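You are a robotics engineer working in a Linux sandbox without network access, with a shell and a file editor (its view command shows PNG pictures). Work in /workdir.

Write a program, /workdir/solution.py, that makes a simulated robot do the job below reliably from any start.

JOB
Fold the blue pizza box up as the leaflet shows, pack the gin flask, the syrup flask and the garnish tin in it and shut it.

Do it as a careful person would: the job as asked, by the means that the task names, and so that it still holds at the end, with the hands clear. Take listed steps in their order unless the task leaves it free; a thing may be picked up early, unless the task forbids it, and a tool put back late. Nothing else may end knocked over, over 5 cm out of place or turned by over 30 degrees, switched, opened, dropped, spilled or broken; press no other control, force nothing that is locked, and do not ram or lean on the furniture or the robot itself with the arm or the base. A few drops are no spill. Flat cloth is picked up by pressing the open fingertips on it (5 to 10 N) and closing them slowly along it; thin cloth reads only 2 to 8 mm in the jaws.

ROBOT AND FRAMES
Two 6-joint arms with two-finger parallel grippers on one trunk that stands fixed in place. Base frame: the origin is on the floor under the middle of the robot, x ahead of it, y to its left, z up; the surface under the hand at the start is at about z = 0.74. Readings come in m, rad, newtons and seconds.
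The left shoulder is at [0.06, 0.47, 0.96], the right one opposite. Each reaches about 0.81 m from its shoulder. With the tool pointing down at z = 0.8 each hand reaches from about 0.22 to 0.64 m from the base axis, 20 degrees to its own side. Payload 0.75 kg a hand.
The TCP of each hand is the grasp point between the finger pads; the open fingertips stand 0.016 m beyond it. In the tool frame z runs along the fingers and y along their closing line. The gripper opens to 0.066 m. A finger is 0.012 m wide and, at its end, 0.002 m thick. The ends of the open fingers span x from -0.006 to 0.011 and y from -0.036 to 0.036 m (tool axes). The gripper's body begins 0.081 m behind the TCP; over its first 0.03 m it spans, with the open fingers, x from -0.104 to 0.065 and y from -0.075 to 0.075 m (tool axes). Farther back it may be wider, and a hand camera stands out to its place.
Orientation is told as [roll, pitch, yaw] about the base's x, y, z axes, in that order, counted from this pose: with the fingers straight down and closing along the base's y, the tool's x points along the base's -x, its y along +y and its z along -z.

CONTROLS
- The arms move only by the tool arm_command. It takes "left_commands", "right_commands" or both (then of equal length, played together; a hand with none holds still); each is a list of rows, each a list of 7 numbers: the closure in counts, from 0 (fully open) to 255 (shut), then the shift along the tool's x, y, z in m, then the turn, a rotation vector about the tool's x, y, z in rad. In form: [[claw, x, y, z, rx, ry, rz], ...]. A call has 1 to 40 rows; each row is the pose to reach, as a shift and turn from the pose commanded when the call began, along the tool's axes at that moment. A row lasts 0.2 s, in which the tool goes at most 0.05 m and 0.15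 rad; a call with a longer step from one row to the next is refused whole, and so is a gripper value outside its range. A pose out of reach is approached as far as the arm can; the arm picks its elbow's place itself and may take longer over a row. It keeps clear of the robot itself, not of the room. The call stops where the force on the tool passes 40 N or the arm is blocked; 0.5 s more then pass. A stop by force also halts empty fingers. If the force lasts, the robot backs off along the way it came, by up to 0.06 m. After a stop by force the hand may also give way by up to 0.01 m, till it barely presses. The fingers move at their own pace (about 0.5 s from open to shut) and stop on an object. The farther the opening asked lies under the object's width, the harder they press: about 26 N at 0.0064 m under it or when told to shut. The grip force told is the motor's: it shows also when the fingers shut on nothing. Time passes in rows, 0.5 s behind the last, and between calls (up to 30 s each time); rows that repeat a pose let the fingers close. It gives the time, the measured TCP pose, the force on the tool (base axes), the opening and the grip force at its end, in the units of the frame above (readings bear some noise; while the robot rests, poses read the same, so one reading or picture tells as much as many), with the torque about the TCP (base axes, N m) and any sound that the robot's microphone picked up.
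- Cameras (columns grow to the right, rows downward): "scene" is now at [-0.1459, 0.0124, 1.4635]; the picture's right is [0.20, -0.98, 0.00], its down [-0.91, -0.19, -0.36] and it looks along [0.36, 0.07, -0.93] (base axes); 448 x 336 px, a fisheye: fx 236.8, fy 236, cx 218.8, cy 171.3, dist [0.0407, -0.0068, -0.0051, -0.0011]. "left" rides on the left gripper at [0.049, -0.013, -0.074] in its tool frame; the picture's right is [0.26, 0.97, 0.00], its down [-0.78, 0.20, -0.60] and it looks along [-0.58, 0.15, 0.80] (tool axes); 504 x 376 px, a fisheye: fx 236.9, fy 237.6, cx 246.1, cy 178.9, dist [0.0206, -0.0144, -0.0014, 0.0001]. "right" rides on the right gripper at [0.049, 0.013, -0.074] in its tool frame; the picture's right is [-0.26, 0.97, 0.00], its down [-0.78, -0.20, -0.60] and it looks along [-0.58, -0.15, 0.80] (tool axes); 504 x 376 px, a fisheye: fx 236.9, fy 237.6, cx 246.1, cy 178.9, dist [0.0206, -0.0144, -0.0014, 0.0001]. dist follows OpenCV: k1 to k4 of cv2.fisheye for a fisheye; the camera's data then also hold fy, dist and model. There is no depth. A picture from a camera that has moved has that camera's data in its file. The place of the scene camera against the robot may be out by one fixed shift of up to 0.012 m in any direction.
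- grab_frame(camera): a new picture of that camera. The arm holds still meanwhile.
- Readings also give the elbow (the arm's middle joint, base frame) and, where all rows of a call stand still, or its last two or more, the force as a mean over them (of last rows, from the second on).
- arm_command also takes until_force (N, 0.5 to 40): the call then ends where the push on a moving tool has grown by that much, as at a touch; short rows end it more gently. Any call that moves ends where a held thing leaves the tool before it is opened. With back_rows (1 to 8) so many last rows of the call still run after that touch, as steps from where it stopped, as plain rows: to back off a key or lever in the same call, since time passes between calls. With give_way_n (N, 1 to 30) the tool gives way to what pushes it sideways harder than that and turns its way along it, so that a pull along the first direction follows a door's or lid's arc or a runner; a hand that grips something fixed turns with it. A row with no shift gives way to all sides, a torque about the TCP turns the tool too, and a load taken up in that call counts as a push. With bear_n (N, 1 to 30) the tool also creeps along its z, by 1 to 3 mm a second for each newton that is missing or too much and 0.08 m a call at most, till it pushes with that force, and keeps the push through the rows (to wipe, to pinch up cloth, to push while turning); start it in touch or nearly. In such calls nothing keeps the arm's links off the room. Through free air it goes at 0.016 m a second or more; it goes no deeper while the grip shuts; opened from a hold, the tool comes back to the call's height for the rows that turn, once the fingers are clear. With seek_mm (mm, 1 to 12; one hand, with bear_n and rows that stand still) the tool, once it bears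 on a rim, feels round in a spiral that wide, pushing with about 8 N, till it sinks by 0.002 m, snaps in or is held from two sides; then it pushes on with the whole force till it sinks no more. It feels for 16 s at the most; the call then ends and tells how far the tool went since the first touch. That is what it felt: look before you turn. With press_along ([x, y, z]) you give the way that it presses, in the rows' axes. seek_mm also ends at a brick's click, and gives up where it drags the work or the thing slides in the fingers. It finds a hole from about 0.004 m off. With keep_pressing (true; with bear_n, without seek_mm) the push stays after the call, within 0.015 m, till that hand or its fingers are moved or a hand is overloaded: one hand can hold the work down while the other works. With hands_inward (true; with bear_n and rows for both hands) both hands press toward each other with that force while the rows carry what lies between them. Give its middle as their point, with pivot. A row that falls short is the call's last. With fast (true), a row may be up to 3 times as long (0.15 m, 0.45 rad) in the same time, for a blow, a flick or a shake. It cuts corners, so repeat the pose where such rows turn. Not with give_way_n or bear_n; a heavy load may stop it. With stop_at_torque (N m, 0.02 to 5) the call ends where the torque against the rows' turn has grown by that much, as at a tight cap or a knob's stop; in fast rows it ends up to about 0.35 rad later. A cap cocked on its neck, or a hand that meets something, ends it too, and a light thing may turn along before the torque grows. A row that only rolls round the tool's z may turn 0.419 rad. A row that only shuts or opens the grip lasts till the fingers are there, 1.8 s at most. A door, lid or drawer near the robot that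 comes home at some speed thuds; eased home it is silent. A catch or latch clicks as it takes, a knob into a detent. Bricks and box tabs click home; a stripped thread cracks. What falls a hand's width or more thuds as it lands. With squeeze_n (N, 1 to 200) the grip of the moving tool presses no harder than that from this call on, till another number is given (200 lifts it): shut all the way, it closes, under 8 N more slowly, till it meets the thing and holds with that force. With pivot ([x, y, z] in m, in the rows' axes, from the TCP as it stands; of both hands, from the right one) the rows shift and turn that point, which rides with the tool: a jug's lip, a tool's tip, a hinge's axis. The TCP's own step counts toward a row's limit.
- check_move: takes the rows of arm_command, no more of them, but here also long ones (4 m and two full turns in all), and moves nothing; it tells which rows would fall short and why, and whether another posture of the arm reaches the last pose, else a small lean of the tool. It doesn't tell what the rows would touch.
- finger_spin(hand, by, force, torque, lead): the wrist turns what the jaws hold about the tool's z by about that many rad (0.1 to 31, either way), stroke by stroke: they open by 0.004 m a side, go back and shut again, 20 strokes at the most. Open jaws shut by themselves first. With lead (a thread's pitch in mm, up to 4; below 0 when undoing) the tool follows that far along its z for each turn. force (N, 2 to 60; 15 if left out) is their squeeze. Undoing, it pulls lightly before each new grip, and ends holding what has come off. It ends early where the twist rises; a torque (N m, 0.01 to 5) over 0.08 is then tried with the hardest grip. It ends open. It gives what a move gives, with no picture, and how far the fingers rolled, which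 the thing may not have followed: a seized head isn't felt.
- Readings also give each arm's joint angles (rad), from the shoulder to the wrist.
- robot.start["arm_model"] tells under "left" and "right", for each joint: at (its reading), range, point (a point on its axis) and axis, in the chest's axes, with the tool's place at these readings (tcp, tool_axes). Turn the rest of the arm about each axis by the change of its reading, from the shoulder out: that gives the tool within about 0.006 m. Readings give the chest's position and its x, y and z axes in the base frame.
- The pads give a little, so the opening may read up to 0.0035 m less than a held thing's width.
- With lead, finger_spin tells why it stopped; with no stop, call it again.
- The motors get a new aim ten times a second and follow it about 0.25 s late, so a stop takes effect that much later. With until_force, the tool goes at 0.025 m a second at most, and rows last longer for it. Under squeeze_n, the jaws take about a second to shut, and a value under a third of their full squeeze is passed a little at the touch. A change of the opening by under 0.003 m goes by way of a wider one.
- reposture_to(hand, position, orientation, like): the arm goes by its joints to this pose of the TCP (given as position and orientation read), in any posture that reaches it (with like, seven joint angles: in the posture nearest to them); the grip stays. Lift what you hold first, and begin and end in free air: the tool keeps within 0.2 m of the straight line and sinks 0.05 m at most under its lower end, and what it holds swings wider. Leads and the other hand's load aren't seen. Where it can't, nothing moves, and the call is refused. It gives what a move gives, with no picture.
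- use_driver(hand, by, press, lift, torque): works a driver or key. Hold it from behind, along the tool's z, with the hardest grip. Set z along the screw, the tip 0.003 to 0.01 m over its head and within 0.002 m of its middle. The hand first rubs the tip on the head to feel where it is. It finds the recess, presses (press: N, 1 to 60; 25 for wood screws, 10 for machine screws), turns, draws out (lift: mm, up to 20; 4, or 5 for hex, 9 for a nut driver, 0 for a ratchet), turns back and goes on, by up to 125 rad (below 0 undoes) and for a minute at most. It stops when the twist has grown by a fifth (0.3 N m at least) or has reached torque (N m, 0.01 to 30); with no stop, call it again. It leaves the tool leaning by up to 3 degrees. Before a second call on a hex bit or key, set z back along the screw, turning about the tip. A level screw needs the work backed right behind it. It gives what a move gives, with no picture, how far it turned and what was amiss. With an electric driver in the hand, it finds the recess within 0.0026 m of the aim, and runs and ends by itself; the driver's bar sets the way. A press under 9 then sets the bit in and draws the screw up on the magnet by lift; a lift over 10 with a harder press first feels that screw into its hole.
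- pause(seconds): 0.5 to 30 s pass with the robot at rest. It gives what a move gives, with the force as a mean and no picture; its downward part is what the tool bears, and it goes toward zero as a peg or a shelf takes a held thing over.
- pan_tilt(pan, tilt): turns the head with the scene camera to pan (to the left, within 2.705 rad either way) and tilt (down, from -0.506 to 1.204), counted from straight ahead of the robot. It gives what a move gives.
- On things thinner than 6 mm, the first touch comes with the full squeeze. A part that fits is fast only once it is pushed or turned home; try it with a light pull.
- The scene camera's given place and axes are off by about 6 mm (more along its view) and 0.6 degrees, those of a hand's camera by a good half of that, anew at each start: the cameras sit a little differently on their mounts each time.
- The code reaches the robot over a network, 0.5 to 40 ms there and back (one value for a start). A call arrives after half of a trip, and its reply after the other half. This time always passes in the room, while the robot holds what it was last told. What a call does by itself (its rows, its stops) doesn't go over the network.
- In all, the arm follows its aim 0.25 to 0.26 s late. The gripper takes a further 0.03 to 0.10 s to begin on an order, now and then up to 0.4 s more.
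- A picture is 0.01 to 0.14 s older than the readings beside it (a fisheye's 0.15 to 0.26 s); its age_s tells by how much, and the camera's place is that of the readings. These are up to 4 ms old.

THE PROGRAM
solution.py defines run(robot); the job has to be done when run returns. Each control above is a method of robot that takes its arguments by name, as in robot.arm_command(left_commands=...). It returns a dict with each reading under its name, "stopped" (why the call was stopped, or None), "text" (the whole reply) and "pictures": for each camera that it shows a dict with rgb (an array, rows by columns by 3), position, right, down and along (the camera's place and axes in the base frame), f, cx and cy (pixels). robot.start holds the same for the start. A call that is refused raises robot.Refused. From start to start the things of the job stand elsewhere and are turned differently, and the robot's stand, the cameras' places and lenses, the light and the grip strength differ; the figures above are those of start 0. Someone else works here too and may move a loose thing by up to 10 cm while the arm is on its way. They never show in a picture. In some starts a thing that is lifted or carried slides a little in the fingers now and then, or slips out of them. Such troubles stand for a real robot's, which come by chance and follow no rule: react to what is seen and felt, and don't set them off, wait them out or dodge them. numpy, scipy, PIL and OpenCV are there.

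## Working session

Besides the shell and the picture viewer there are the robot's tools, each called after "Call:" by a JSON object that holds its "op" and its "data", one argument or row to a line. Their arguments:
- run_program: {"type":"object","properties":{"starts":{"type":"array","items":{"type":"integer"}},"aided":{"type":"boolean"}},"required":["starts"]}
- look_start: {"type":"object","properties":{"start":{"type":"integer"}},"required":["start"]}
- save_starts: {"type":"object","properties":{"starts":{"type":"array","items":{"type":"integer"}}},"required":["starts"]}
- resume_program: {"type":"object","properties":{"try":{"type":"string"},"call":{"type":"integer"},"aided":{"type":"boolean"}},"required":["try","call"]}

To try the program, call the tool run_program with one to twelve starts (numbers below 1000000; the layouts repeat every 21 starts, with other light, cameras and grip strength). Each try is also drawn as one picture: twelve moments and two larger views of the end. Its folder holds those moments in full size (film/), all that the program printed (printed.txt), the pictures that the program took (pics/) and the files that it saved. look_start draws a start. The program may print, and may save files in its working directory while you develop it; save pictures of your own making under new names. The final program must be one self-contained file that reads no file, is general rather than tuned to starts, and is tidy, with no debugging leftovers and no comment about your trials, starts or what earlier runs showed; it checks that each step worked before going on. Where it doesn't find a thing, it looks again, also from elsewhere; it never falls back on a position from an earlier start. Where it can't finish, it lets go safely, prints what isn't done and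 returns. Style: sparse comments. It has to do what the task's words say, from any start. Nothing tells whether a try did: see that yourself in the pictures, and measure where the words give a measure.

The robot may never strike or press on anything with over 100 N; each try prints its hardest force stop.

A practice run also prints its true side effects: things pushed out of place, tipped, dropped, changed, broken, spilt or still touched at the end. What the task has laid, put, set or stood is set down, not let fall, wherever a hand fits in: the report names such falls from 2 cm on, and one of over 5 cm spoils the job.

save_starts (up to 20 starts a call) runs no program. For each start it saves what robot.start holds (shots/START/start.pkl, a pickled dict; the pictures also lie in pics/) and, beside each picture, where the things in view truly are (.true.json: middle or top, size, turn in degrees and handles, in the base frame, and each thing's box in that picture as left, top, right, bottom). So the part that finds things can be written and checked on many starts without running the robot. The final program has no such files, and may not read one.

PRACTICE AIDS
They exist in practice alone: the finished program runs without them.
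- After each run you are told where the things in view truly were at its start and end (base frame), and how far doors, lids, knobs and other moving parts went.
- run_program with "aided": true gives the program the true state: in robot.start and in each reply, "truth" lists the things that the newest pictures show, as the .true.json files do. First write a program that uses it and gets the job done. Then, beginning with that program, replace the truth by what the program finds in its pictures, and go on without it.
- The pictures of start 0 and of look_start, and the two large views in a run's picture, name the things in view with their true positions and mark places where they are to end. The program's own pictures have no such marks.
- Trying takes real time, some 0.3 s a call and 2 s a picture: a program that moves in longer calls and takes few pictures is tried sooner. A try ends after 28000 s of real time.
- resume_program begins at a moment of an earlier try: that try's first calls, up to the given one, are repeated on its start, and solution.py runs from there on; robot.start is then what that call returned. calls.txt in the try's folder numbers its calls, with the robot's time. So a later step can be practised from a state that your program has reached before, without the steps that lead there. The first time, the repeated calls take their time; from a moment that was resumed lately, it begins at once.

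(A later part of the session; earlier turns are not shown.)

```bash
cd /workdir && ls && cat arm.py && cat dev.py
```

```text
an1.py
an2.py
an3.py
an4.py
an5.py
an6.py
an7.py
arm.py
ba.py
bot0.py
cam.py
crop.py
dev.py
dry.py
e.py
e030.py
e_main.py
fit5.pkl
fit9.pkl
geo0.py
geo1.py
geo2.py
geo3.py
half.txt
kin.py
lib0.py
mk.py
mk.sh
model.py
o.sh
ortho.py
ortho2.py
ov.py
pics
runs
sheet.py
shots
solution.py
start0
sv.py
t.py
tips.py
tips2.pkl
tips2.py
tips3.py
tips4.py
tips5.py
v
x.py
TABLE = 0.74
OPEN = 0.066
FRICTION = np.array([3, 20, 9, 5, 5, 5]) / 1000
SAG = np.array([0, 14, -2, 0, 12, 0]) / 1000
YIELD = np.array([5.5, 3.5, 2.3, 10, 8, 40]) / 1000
LOW = np.array([-3.0, -1.75, 0.25, -3.0, -1.8, -3.0])
HIGH = np.array([3.0, 1.18, 3.0, 3.0, 2.15, 3.0])


class Failed(Exception):
    pass


def blend(A, B, k):
    return pose(A[:3, 3] + (B[:3, 3] - A[:3, 3]) * k, A[:3, :3] @ expR(logR(A[:3, :3].T @ B[:3, :3]) * k))


def apart(A, B):
    return np.linalg.norm(A[:3, 3] - B[:3, 3]), np.linalg.norm(logR(A[:3, :3].T @ B[:3, :3]))


def claw(opening):
    return int(round(255 * (1 - np.clip(opening / OPEN, 0, 1))))


class Arm:
    """One arm: keeps the commanded pose and leads the joints by their friction and sag."""

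    def __init__(self, rig, h):
        self.rig, self.h = rig, h
        self.want = self.read()
        self.sent = self.want.copy()
        self.q = ik(h, self.want[:3, 3], self.want[:3, :3], q6(rig.last, h))
        self.lead = np.zeros(6)
        self.trim = np.zeros(6)
        self.force, self.spot = np.zeros(3), np.array([0.0035, 0, 0.016])
        self.grip = claw(self.opening())
        self.mount = mount_guess(h)

    def read(self):
        r = self.rig.last
        return pose(r[self.h + '_position'], rpy2R(r[self.h + '_orientation']))

    def opening(self):
        return self.rig.last[self.h + '_opening']

    def solve(self, T, near=None):
        q = ik(self.h, T[:3, 3], T[:3, :3], self.q if near is None else near)
        return q if q is not None and (q > LOW).all() and (q < HIGH).all() else None

    def strain(self, q, force):
        """How far the joints give when the fingertip pushes with this force."""
        _, R, J = fk(self.h, q, True)
        return YIELD * (J.T @ np.r_[force, np.cross(R @ self.spot, force)])

    def command(self):
        return pose(*fk(self.h, self.q + self.lead * FRICTION - SAG + self.trim + self.strain(self.q, self.force)))

    def plan(self, poses, opening, push, step, turn):
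        """Commanded poses and claw values along the straight legs through poses."""
        out, last = [], self.sent
        for T, width, F in zip(poses, opening, push):
            start, F0, F = self.want, self.force, self.force if F is None else np.array(F, float)
            d, a = apart(start, T)
            n = max(1, math.ceil(max(d / step, a / turn, np.linalg.norm(F - F0) / 4) - 1e-6))
            self.grip = self.grip if width is None else claw(width)
            for k in range(1, n + 1):
                q = self.solve(blend(start, T, k / n))
                self.lead = np.clip(self.lead + (q - self.q) / 0.003 + self.strain(q, (F - F0) / n) / 0.006, -1, 1)
                self.q, self.force = q, F0 + (F - F0) * k / n
                C = self.command()
                d, a = apart(last, C)
                m = max(1, math.ceil(max(d / 0.048, a / 0.145)))
                out += [(blend(last, C, j / m), self.grip) for j in range(1, m + 1)]
                last = C
            self.want = T
        return out

    def reaches(self, *poses):
        start, q = self.want, self.q
        for T in poses:
            for k in np.linspace(0, 1, 9)[1:]:
                q = self.solve(blend(start, T, k), q)
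                if q is None:
                    return False
            start = T
        return True

    def rows(self, part):
        inv = np.linalg.inv(self.sent)
        self.sent = part[-1][0]
        return [[g, *map(float, (inv @ C)[:3, 3]), *map(float, logR((inv @ C)[:3, :3]))] for C, g in part]

    def move(self, *poses, opening=None, push=(0, 0, 0), step=0.03, turn=0.1, hold=0, **kw):
        if not self.reaches(*poses):
            raise Failed('the %s hand cannot reach %s' % (self.h, np.round(poses[-1][:3, 3], 3)))
        opening, push = (v if isinstance(v, list) else [v] * len(poses) for v in (opening, push))
        plan = self.plan(poses, opening, push, step, turn)
        plan += plan[-1:] * hold
        while plan:
            part = plan[:40]
            r = self.rig.send(**{self.h + '_commands': self.rows(part)}, **kw)
            if 'out of reach' in r['text']:
                raise Failed('the %s hand was held back' % self.h)
            if r['stopped'] and 'held thing' in r['stopped']:
                self.sent = self.read()
                plan = plan[max(0, int(re.search(r'row (\d+)', r['stopped'])[1]) - 1):]
                plan.insert(0, (blend(self.sent, plan[0][0], 0.5), plan[0][1]))
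            elif r['stopped']:
                self.want = self.sent = self.read()
                self.q, self.lead, self.force = self.solve(self.want), np.zeros(6), np.zeros(3)
                break
            else:
                plan = plan[40:]
        return r

    def go(self, T, clear=0.1, opening=None):
        """Up to the height clear over the table, across by the joints, and down to T."""
        def over(P):
            return pose(P[:3, 3] + [0, 0, max(0.0, TABLE + clear - apply(P, [0, 0, 0.016])[2])], P[:3, :3])

        q0, q1 = self.solve(over(self.want)), ik(self.h, over(T)[:3, 3], T[:3, :3])
        if q0 is None or q1 is None:
            raise Failed('the %s hand cannot get to %s' % (self.h, np.round(T[:3, 3], 3)))
        n = 1 + int(np.abs(q1 - q0).max() / 0.14)
        way = [over(pose(*fk(self.h, q0 + (q1 - q0) * k / n))) for k in range(n + 1)]
        return self.move(*way, T, opening=[None] + [opening] * (n + 1), step=0.04, turn=0.14)

    def jaws(self, opening, hold=1, **kw):
        self.grip = claw(opening)
        return self.rig.send(**{self.h + '_commands': [[self.grip] + [0.0] * 6] * hold}, **kw)

    def rest(self):
        """Drops the lead: the joints' friction keeps the pose and the push."""
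        self.lead = np.zeros(6)
        return self.rig.send(**{self.h + '_commands': self.rows([(self.command(), self.grip)])})

    def settle(self, T, tol=0.0015, tries=3):
        """Goes to T in free air and takes out what the readings show is left."""
        self.move(T, step=0.02)
        for _ in range(tries):
            now = self.read()
            d, a = apart(now, T)
            if d < tol and a < 6 * tol:
                break
            q = self.solve(now)
            sent = ik(self.h, self.sent[:3, 3], self.sent[:3, :3], q)
            self.trim = np.clip(sent - q + SAG - self.lead * FRICTION, -0.025, 0.025)
            self.want, self.q = now, q
            self.move(T)

    def look(self):
        self.rig.pause(0.5)
        cam = Cam(self.rig.frame(self.h))
        C = self.read() @ self.mount
        cam.p, cam.R = C[:3, 3], C[:3, :3]
        return cam
import pickle, base64
np.set_printoptions(suppress=True, linewidth=200, precision=1)
LOG = []
import builtins
def print(*a, **k):
    with open('out.txt', 'a') as f: builtins.print(*a, file=f, **k)
NAMES = {'left side': ('side', 1), 'right side': ('side', -1), 'front wall': 'front', 'wall top': 'top', 'inner wall': 'inner', 'back wall': 'back', 'lid': 'lid', 'lid flap': 'flap',
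         'left lid wing': ('wing', 1), 'right lid wing': ('wing', -1), 'left front ear': ('ear', 1, 1), 'left back ear': ('ear', 1, -1), 'right front ear': ('ear', -1, 1), 'right back ear': ('ear', -1, -1)}
def short(k): return k if isinstance(k, str) else k[0][0] + ''.join('+' if s > 0 else '-' for s in k[1:])
class Rig:
    def __init__(s, robot):
        s.robot = robot; s.last = robot.start; s.true = {}; s.trueB = None; s.calls = 0; s.things = {}; s.told = {}; s.note(s.last, 0)
        s.left, s.right = Arm(s, 'left'), Arm(s, 'right')
        if STATE:
            st = pickle.loads(base64.b64decode(STATE))
            for h in SIDE: vars(getattr(s, h)).update(st.pop(h))
            vars(s).update(st)
        else:
            for a in (s.left, s.right):
                a.sent = pose(a.sent[:3, 3] + [0, 0, 0.003], R0)
                a.mount = fit_mount(a.h, [s.last['pictures'][a.h]])[0]
    def mark(s, name):
        st = {k: v for k, v in vars(s).items() if k not in ('robot', 'last', 'left', 'right')}
        for h in SIDE: st[h] = {k: v for k, v in vars(getattr(s, h)).items() if k != 'rig'}
        pickle.dump(st, open('cp_%s.pkl' % name, 'wb')); print('--', name, 'call', s.calls, 't %.0f' % s.last['t'])
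    def note(s, r, n=1):
        s.calls += n
        for t in r.get('truth', []):
            n = t['name'].replace('blue pizza box ', ''); s.things[n] = t
            if 'now' in t and n in NAMES: s.true[NAMES[n]] = D(t['now'])
            if n == 'blue pizza box': s.trueB = pose([*t['centre'][:2], 0.74], Rz(D(t['yaw'] - 180))); s.tb = (*t['centre'], (t['yaw']) % 360 - 180, t['tilt'])
        LOG.append(dict(r={a: b for a, b in r.items() if a not in ('scene', 'left', 'right', 'arm_model')}, last={a: b for a, b in s.last.items() if a not in ('text', 'pictures', 'truth', 'scene', 'left', 'right', 'arm_model')}, true=dict(s.true), trueB=s.trueB, call=s.calls, mount={h: getattr(s, h).mount for h in SIDE if hasattr(s, h)}))
    def send(s, **kw):
        s.last = s.robot.arm_command(**kw); s.note(s.last)
        if s.last['stopped']: print('   STOP', s.calls, s.last['stopped'])
        for l in s.last['text'].split('\n'):
            if 'sound' in l or 'heard' in l or 'click' in l or 'short' in l: print('   TEXT', s.calls, l[:200])
        return s.last
    def frame(s, c):
        r = s.robot.grab_frame(camera=c); s.note(r); return r['pictures'][c]
    def pause(s, t):
        s.last = s.robot.pause(seconds=t); s.note(s.last)
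    def head(s, pan, tilt):
        s.last = s.robot.pan_tilt(pan=pan, tilt=tilt); s.note(s.last)
    def tell(s, what, a=None):
        x = ''
        if a is not None: x = 'tip %s op %.0f f %.1f F %s' % (apply(np.linalg.inv(s.trueB) @ a.read(), a.spot) * 1000, a.opening() * 1000, s.last[a.h + '_grasp_force'], np.round(s.last[a.h + '_contact_force']).astype(int))
        now = {k: round(math.degrees(v), 1 if abs(v) < 0.1 else None) for k, v in s.true.items()}; now['box'] = s.tb
        print('#%d' % s.calls, what, x, ' '.join('%s=%s' % (short(k), v) for k, v in now.items() if (v != s.told.get(k) if k == 'box' else abs(v - s.told.get(k, 0)) > 0.25))); s.told = now
def run(robot):
    g = Rig(robot)
    try:
        names = [n for n, _ in STAGES]
        for name, f in STAGES[names.index(FROM) if STATE else 0:]:
            g.mark(name)
            if name == UNTIL: break
            f(g)
    except Failed as e: print('FAILED', e)
    finally: pickle.dump(LOG, open('log.pkl', 'wb'))
def hand(tip, R, y=0.0):
    return pose(np.array(tip) / 1000 - R @ [0.0035, y / 1000, 0.016], R)
def aim(yaw, roll=0, pitch=0):
    # closing line (tool y) along box heading yaw; roll lifts the +y finger; pitch leans the body to tool +x
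    return Rz(D(yaw - 90)) @ R0 @ Rx(-D(roll)) @ Ry(-D(pitch))
def locate(g, a, B=None, free=None):
    cam = a.look(); B0 = g.trueB if B is None else B
    Bh, ang, good, sure = fit_box(cam, B0, g.true, free, spread=(0.008, 0.008, 0.002, 0.03, 0.03, 0.03), about=a.read()[:3, 3])
    T = np.linalg.inv(Bh) @ a.read()
    print('  fit', g.calls, good, 'corr', (apply(Bh, T[:3, 3]) - apply(B0, T[:3, 3])) * 1000, np.degrees(logR(Bh[:3, :3] @ B0[:3, :3].T)))
    return Bh if np.linalg.norm(apply(Bh, T[:3, 3]) - apply(B0, T[:3, 3])) < 0.011 else B0
```

```bash
cd /workdir && cat e.py && cat mk.py && cat o.sh
```

```text
cos, sin = (lambda t: math.cos(D(t))), (lambda t: math.sin(D(t)))
def press(g, a, x, y, R, force=20, opening=OPEN):
    B = g.trueB; a.spot = np.array([0.0035, 0, 0.016])
    L = lambda z: B @ hand([x, y, z], R)
    a.go(L(25), opening=opening); a.settle(L(12)); a.move(L(1), step=0.004)
    a.move(L(1), push=(0, 0, -force)); a.rest(); g.tell('press', a)
def rise(a, dz=0.03, **kw):
    a.move(pose([0, 0, dz]) @ a.want, step=0.01, **kw)
def park(g, a):
    s = SIDE[a.h]
    rise(a, 0.03); a.go(pose([0.33, -0.08 - 0.26 * s, 0.9], aim(90 + 90 * -s, 0, -20)), clear=0.09, opening=OPEN)
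def drag(g, x, y):
    a = g.right
    for k in range(3):
        M = pose([x, y, TABLE] - g.trueB[:3, 3])
        if np.linalg.norm(M[:3, 3]) < 0.015: break
        press(g, a, 0, 0, aim(0), 8)
        a.move(M @ a.want, push=(0, 0, -8), step=0.006, turn=0.03); g.tell('dragged', a)
        rise(a)
def shift(g, x, y, yaw, tilt=False):
    a, l = g.right, g.left; a.spot = np.array([0.0035, 0, 0.016])
    if g.left.want[1, 3] < 0.1: park(g, g.left)
    goal = pose([x, y, TABLE], Rz(D(yaw)))
    B = g.trueB; H = lambda z: B @ hand([94, -50, z], aim(0))
    a.go(H(70), opening=0.04, clear=0.07); B = locate(g, a)
    a.move(H(24), step=0.01); a.jaws(0, 3); g.tell('pinched', a)
    M = goal @ np.linalg.inv(g.trueB)
    a.move(H(27), M @ H(27), M @ H(24), step=0.008, turn=0.04); g.tell('moved', a)
    if tilt:
        B = M @ B
        press(g, l, -106, 20, aim(180, 0, -22), opening=0.004)
        arc = lambda t: B @ pose([-0.0915 + 0.183 * cos(t), 0, 0.183 * sin(t)], Ry(-D(t / 2))) @ hand([2.5, -50, 24], aim(0))
        a.move(*[arc(t) for t in range(6, 46, 6)], step=0.012); g.tell('tilted', a)
        g.pause(6); g.tell('held', a)
        a.move(*[arc(t) for t in (36, 30, 24, 18)], step=0.012)
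        rise(l, 0.05); park(g, l)
        a.move(*[arc(t) for t in (12, 6, 0)], step=0.012); g.tell('lowered', a)
    a.jaws(0.03, 2); rise(a, 0.05); g.tell('shifted')
def leaning(g, h, x, y, lean):
    v = apply(np.linalg.inv(g.trueB), shoulder(h))[:2] - np.array([x, y]) / 1000
    return aim(math.degrees(math.atan2(v[1], v[0])) + 72, 0, -lean)
def scoop(g, a, E, R, path):
    # E: frame on the hinge, x outward; R: the flap's width; path: angle, lean, depth under the edge, push, lift
    a.spot = np.array([0.0035, 0.03, 0.016])
    def H(t, lean, out=0, dz=0, y=30):
        return B @ E @ hand([R * cos(t) + out, 0, R * sin(t) + dz + 3 * sin(lean)], aim(0, -lean), y)
    F = lambda h, v: (B @ E)[:3, :3] @ [-h, 0, v]
    felt = lambda: 2 * g.last[a.h + '_grasp_force']
    for attempt in range(4):
        B = g.trueB
        a.go(H(0, 2, 6, 30), opening=0.06, clear=0.03 if attempt else 0.1)
        a.settle(H(0, 2, 5, 12))
        B = locate(g, a)
        a.move(H(0, 2, 5, -2), step=0.004, push=F(0, -4))
        dz = apply(np.linalg.inv(B) @ a.read(), a.spot)[2]; B = B @ pose([0, 0, dz])
        more = 2
        for k in range(2):
            a.move(H(0, 2 + 2 * k, -1, -1), step=0.003, push=F(11, -5)); g.tell('touch dz %.1f' % (dz * 1000), a)
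            a.move(H(0, 20, -1, -1), turn=0.04, push=F(11, -6)); g.tell('roll', a)
            a.move(H(0, 20, 3, -1), H(0, 4 + 3 * k, 4, -1), step=0.003, turn=0.05, push=F(-2, -4)); g.tell('off', a)
        a.move(H(0, 7, -1, -1), step=0.003, push=F(12, -5)); g.tell('load', a)
        for t, lean, deep, push, lift in path:
            a.move(H(t, lean, -1, -deep), push=F(push + more, lift), step=0.003, turn=0.05); g.tell('%d +%.0f' % (t, more), a)
            if felt() < 0.15 * push: break
            if push > 9: more = np.clip(more + 0.8 * (push - felt()), -3, 8)
            else: more /= 2
        else:
            return B, H, F
        rise(a, 0.01)
    raise Failed('slipped')
def side(g, s):
    a, l = g.right, g.left
    a.go(g.trueB @ hand([110 * s, -80, 80], aim(90 - 90 * s)))
    press(g, l, -45, 0, leaning(g, 'left', -45, 0, 35)) if s > 0 else press(g, l, 10, 15, aim(198, 0, -33))
    E = pose([0.0915 * s, -0.02, 0], Rz(D(90 - 90 * s)))
    if s > 0: B, H, F = scoop(g, a, E, 51.3, [(2, 12, 0, 10, 0), (6, 18, 0, 10, 1), (12, 20, 0, 10, 2), (20, 20, 0, 10, 1), (32, 18, 1, 9, 0), (45, 12, 3, 7, 0)])
    else:
        a.spot = np.array([0.0035, 0.03, 0.016]); t0 = math.degrees(g.true['side', s]); B = g.trueB
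        H = lambda t, lean, out=0, dz=0: B @ E @ hand([51.3 * cos(t) + out, 0, 51.3 * sin(t) + dz], aim(0, -lean), 30)
        F = lambda h, v: (B @ E)[:3, :3] @ [-h, 0, v]
        a.go(H(t0, 5, 8, 20), opening=0.06); B = locate(g, a)
        a.move(H(t0, 5, 8, -12), H(t0, 8, -1, -12), push=[F(0, 0), F(3, 0)], step=0.005); g.tell('touch', a)
        a.move(*[H(t, 8, -1, -10) for t in np.linspace(t0, 50, 4)[1:]], push=F(3, 1), step=0.004); g.tell(50, a)
    a.move(H(60, 8, -1, -4 if s > 0 else -10), H(75, 4, 0, -10), push=[F(7, 0), F(5, 0)], step=0.004); g.tell(75, a)
    r = lambda t: 36 + max(0, t - 100) / 9
    arc = lambda t: B @ E @ hand([r(t) * cos(t) + 1.5 * sin(t), -25 * s, r(t) * sin(t) + 1.5 - 1.5 * cos(t)], aim(0, 0, 0 if s > 0 else 12), 14)
    a.move(arc(90), opening=0.028, push=F(5, 0), step=0.005); a.spot[1] = 0.014
    U = np.linspace(90, 155, 7)[1:]
    a.move(*[arc(u) for u in U], push=[F(5 * sin(u), 5 * cos(u)) for u in U], step=0.006)
    def reached():
        x, _, z = apply(np.linalg.inv(B @ E) @ a.read(), a.spot) * 1000
        return math.degrees(math.atan2(z - 1.5, x) + math.asin(1.5 / math.hypot(x, z - 1.5)))
    u = 155
    for k in range(8):
        g.tell('over %.0f %.0f' % (u, reached()), a)
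        if reached() > 154.5: break
        u += min(6, 157.5 - reached()); a.move(arc(u), push=F(5 * sin(u), 5 * cos(u)), step=0.002, hold=3)
    a.force = a.force / 2; a.rest()
    g.pause(12); g.tell('held %.0f' % reached(), a)
    a.move(*[pose([0, 0, -0.003 * (u < 125)]) @ arc(u) for u in np.linspace(150, 80, 6)[1:]], step=0.008); g.tell('back', a)
    rise(a, 0.04); locate(g, a); g.tell('rest')
    park(g, l)
def ears(g):
    a, l = g.right, g.left
    press(g, l, 0, 180, aim(180, 0, -30), 8)
    a.spot = np.array([0.0035, 0, 0.016])
    for s, e in ((1, 1), (-1, 1), (1, -1), (-1, -1)):
        B = g.trueB
        def P(t, z=34):
            return B @ pose([0.0915 * s, 0.0932 * e, 0], Rz(D(t * s * e))) @ hand([0, 30 * e, z], aim(0 if s * e > 0 else 180, 0, -14 * min(1, max(0, 1 - t / 70)) * (s > 0 < e)))
        a.go(P(-22, 68), opening=0.05, clear=0.068)
        B = locate(g, a)
        a.move(P(-22), step=0.01); a.move(P(-15), opening=0, hold=3); g.tell('pinched', a)
        a.move(*[P(t) for t in np.linspace(0, 146, 11)], turn=0.09); g.tell('ear', a)
        g.pause(10)
        a.move(*[P(t) for t in np.linspace(146, 90, 5)], turn=0.12); a.jaws(0.02, 2); a.move(P(90, 68), step=0.012); g.tell('rest')
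    rise(l)
def crack(g):
    a, l = g.right, g.left; a.spot = np.array([0.0035, 0, 0.016])
    B = g.trueB; H = lambda z, t=0: B @ pose([0, 0.0965, 0], Rx(-D(t))) @ pose([0, -0.0965, 0]) @ hand([92, -60, z], Rx(D(t * 0.7)) @ aim(0))
    a.go(H(70), opening=0.04, clear=0.07); B = locate(g, a)
    a.move(H(26), step=0.01); a.jaws(0, 3); g.tell('pinched', a)
    press(g, l, 0, 111, aim(180, 0, -25), opening=0.004)
    a.move(*[H(26, t) for t in range(6, 40, 6)], step=0.012); g.tell('tilted', a)
    g.pause(6); g.tell('held', a)
    a.move(*[H(26, t) for t in (30, 24, 18)], step=0.012)
    rise(l, 0.07)
    a.move(*[H(26, t) for t in (12, 6, 0)], step=0.012); g.tell('lowered', a)
    a.jaws(0.03, 2); rise(a, 0.05); park(g, l); g.tell('cracked')
def front(g):
    a, r = g.left, g.right
    press(g, r, -10, -20, aim(0, 0, -33))
    E = pose([-0.015, 0.0965, 0], Rz(D(90)))
    a.spot = np.array([0.0035, 0.03, 0.016]); t0 = math.degrees(g.true['front']); B = g.trueB
    H = lambda t, lean, out=0, dz=0, y=30: B @ E @ hand([105.5 * cos(t) + out, 0, 105.5 * sin(t) + dz], aim(0, -lean), y)
    F = lambda h, v: (B @ E)[:3, :3] @ [-h, 0, v]
    a.go(H(t0, 20, 12, 20), opening=0.06); B = locate(g, a)
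    a.move(H(t0, 20, 16, -16), H(t0, 24, -6, -16), step=0.008); g.tell('touch', a)
    a.move(*[H(t, 32 - t / 2.5, -6, -16) for t in np.linspace(t0, 50, 5)[1:]], push=F(1, 1), step=0.006); g.tell(50, a)
    a.move(H(60, 8, -3, -16), H(72, 8, 0, -16), H(85, 8, 1, -16, 22), H(95, 8, 1, -16, 14), opening=[0.06, 0.06, 0.044, 0.028], push=F(3, 0), step=0.006); g.tell(92, a)
    g.pause(8)
    a.move(*[H(t, 8, 2, -14, 14) for t in (80, 65, 50, 40)], step=0.012); a.move(H(40, 8, 10, 35, 14)); g.tell('rest')
def roll(g):
    a = g.left; a.spot = np.array([0.0035, -0.036, 0.016]); B = g.trueB
    E = pose([-0.02, 0, 0], Rz(D(90)))
    def H(f, t, i, lean, out=0, up=0):
        P = panel_frames({'front': D(f), 'top': D(t), 'inner': D(i)})['inner']
        way = D(max(f + t + i, 122 - lean))
        y, z = apply(P, [0, 0.202, 0])[1:] * 1000 - 28 * np.array([math.cos(way), math.sin(way)])
        return B @ E @ hand([y + out, 0, z + up], aim(0, -lean), -36)
    F = lambda f, way: B[:3, :3] @ [0, -f * sin(way), f * cos(way)]
    f0 = math.degrees(g.true['front'])
    if f0 < 30: raise Failed('low')
    a.move(H(f0, 0, 0, 20, 12, 50), opening=OPEN); B = locate(g, a)
    a.move(H(f0, 0, 0, 20, 12), H(f0, 0, 0, 20), step=0.008); g.tell('at', a)
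    a.move(*[H(f, 0, 0, 20) for f in np.linspace(f0, 92, 5)[1:]], push=F(2, 90), step=0.008); g.tell('up', a)
    for T in ((12, 25, 40), (55, 70, 90)):
        a.move(*[H(92, t, 0, 20) for t in T], push=[F(8, 90 + t) for t in T], step=0.005); g.tell('top', a)
    g.pause(8); g.tell('held', a)
    def G(i):
        r, lean = 36 + i / 20, min(20, (90 - i) / 4)
        y, z = 89.8 - r * cos(i) - 1.5 * sin(i), 52.6 - r * sin(i) + 1.5 * cos(i)
        w = (96.5 - y) / cos(lean)
        return B @ E @ hand([y, 0, z], aim(0, -lean), -w / 2), w / 1000
    for T in ((0,), (10, 20), (30, 40), (50, 60), (70, 80), (90,)):
        a.spot[1] = -G(T[-1])[1] / 2
        a.move(*[G(i)[0] for i in T], opening=[G(i)[1] for i in T], push=[(0, 0, -2 - 5 * cos(i)) for i in T], step=0.004, hold=1); g.tell('inner %d' % T[-1], a)
    a.jaws(0, 4); g.tell('squeezed', a)
    a.jaws(0.03, 2); g.tell('open', a); a.jaws(OPEN, 2); rise(a, 0.07); g.tell('done', a); locate(g, a)
STAGES = [('drag', lambda g: drag(g, 0.36, -0.14)), ('far', lambda g: side(g, 1)), ('shift', lambda g: shift(g, 0.415, -0.115, -8, True)), ('near', lambda g: side(g, -1)), ('shift2', lambda g: shift(g, 0.36, -0.125, 0)), ('ears', ears),
          ('crack', crack), ('raise', front), ('roll', roll), ('back', None)]
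# usage: mk.py [UNTIL] [RUN FROM]
import sys,base64,pickle,os
a=sys.argv[1:]; until=a[0] if a else ''; st='';fr=''
if len(a)>1:
    import glob
    d=glob.glob(f'runs/{a[1]}*')[0]; b=open(f'{d}/cp_{a[2]}.pkl','rb').read(); st=base64.b64encode(b).decode(); fr=a[2]; print('resume',d,'call',pickle.loads(b)['calls'])
open('solution.py','w').write(''.join(open(f).read() for f in ('kin.py','cam.py','model.py','arm.py','dev.py','e.py')+(('x.py',) if os.environ.get('X') else ()))+f'\nSTATE, FROM, UNTIL = {st!r}, {fr!r}, {until!r}\n')
d=$(ls -d runs/*|tail -1); echo $d; sed -n "/-- ${1:-}/,\$p" $d/out.txt | grep -v "^  fit" | sed 's/F \[[^]]*\]//; s/, 0.74[0-9]//; s/  */ /g' | cut -c1-170
```

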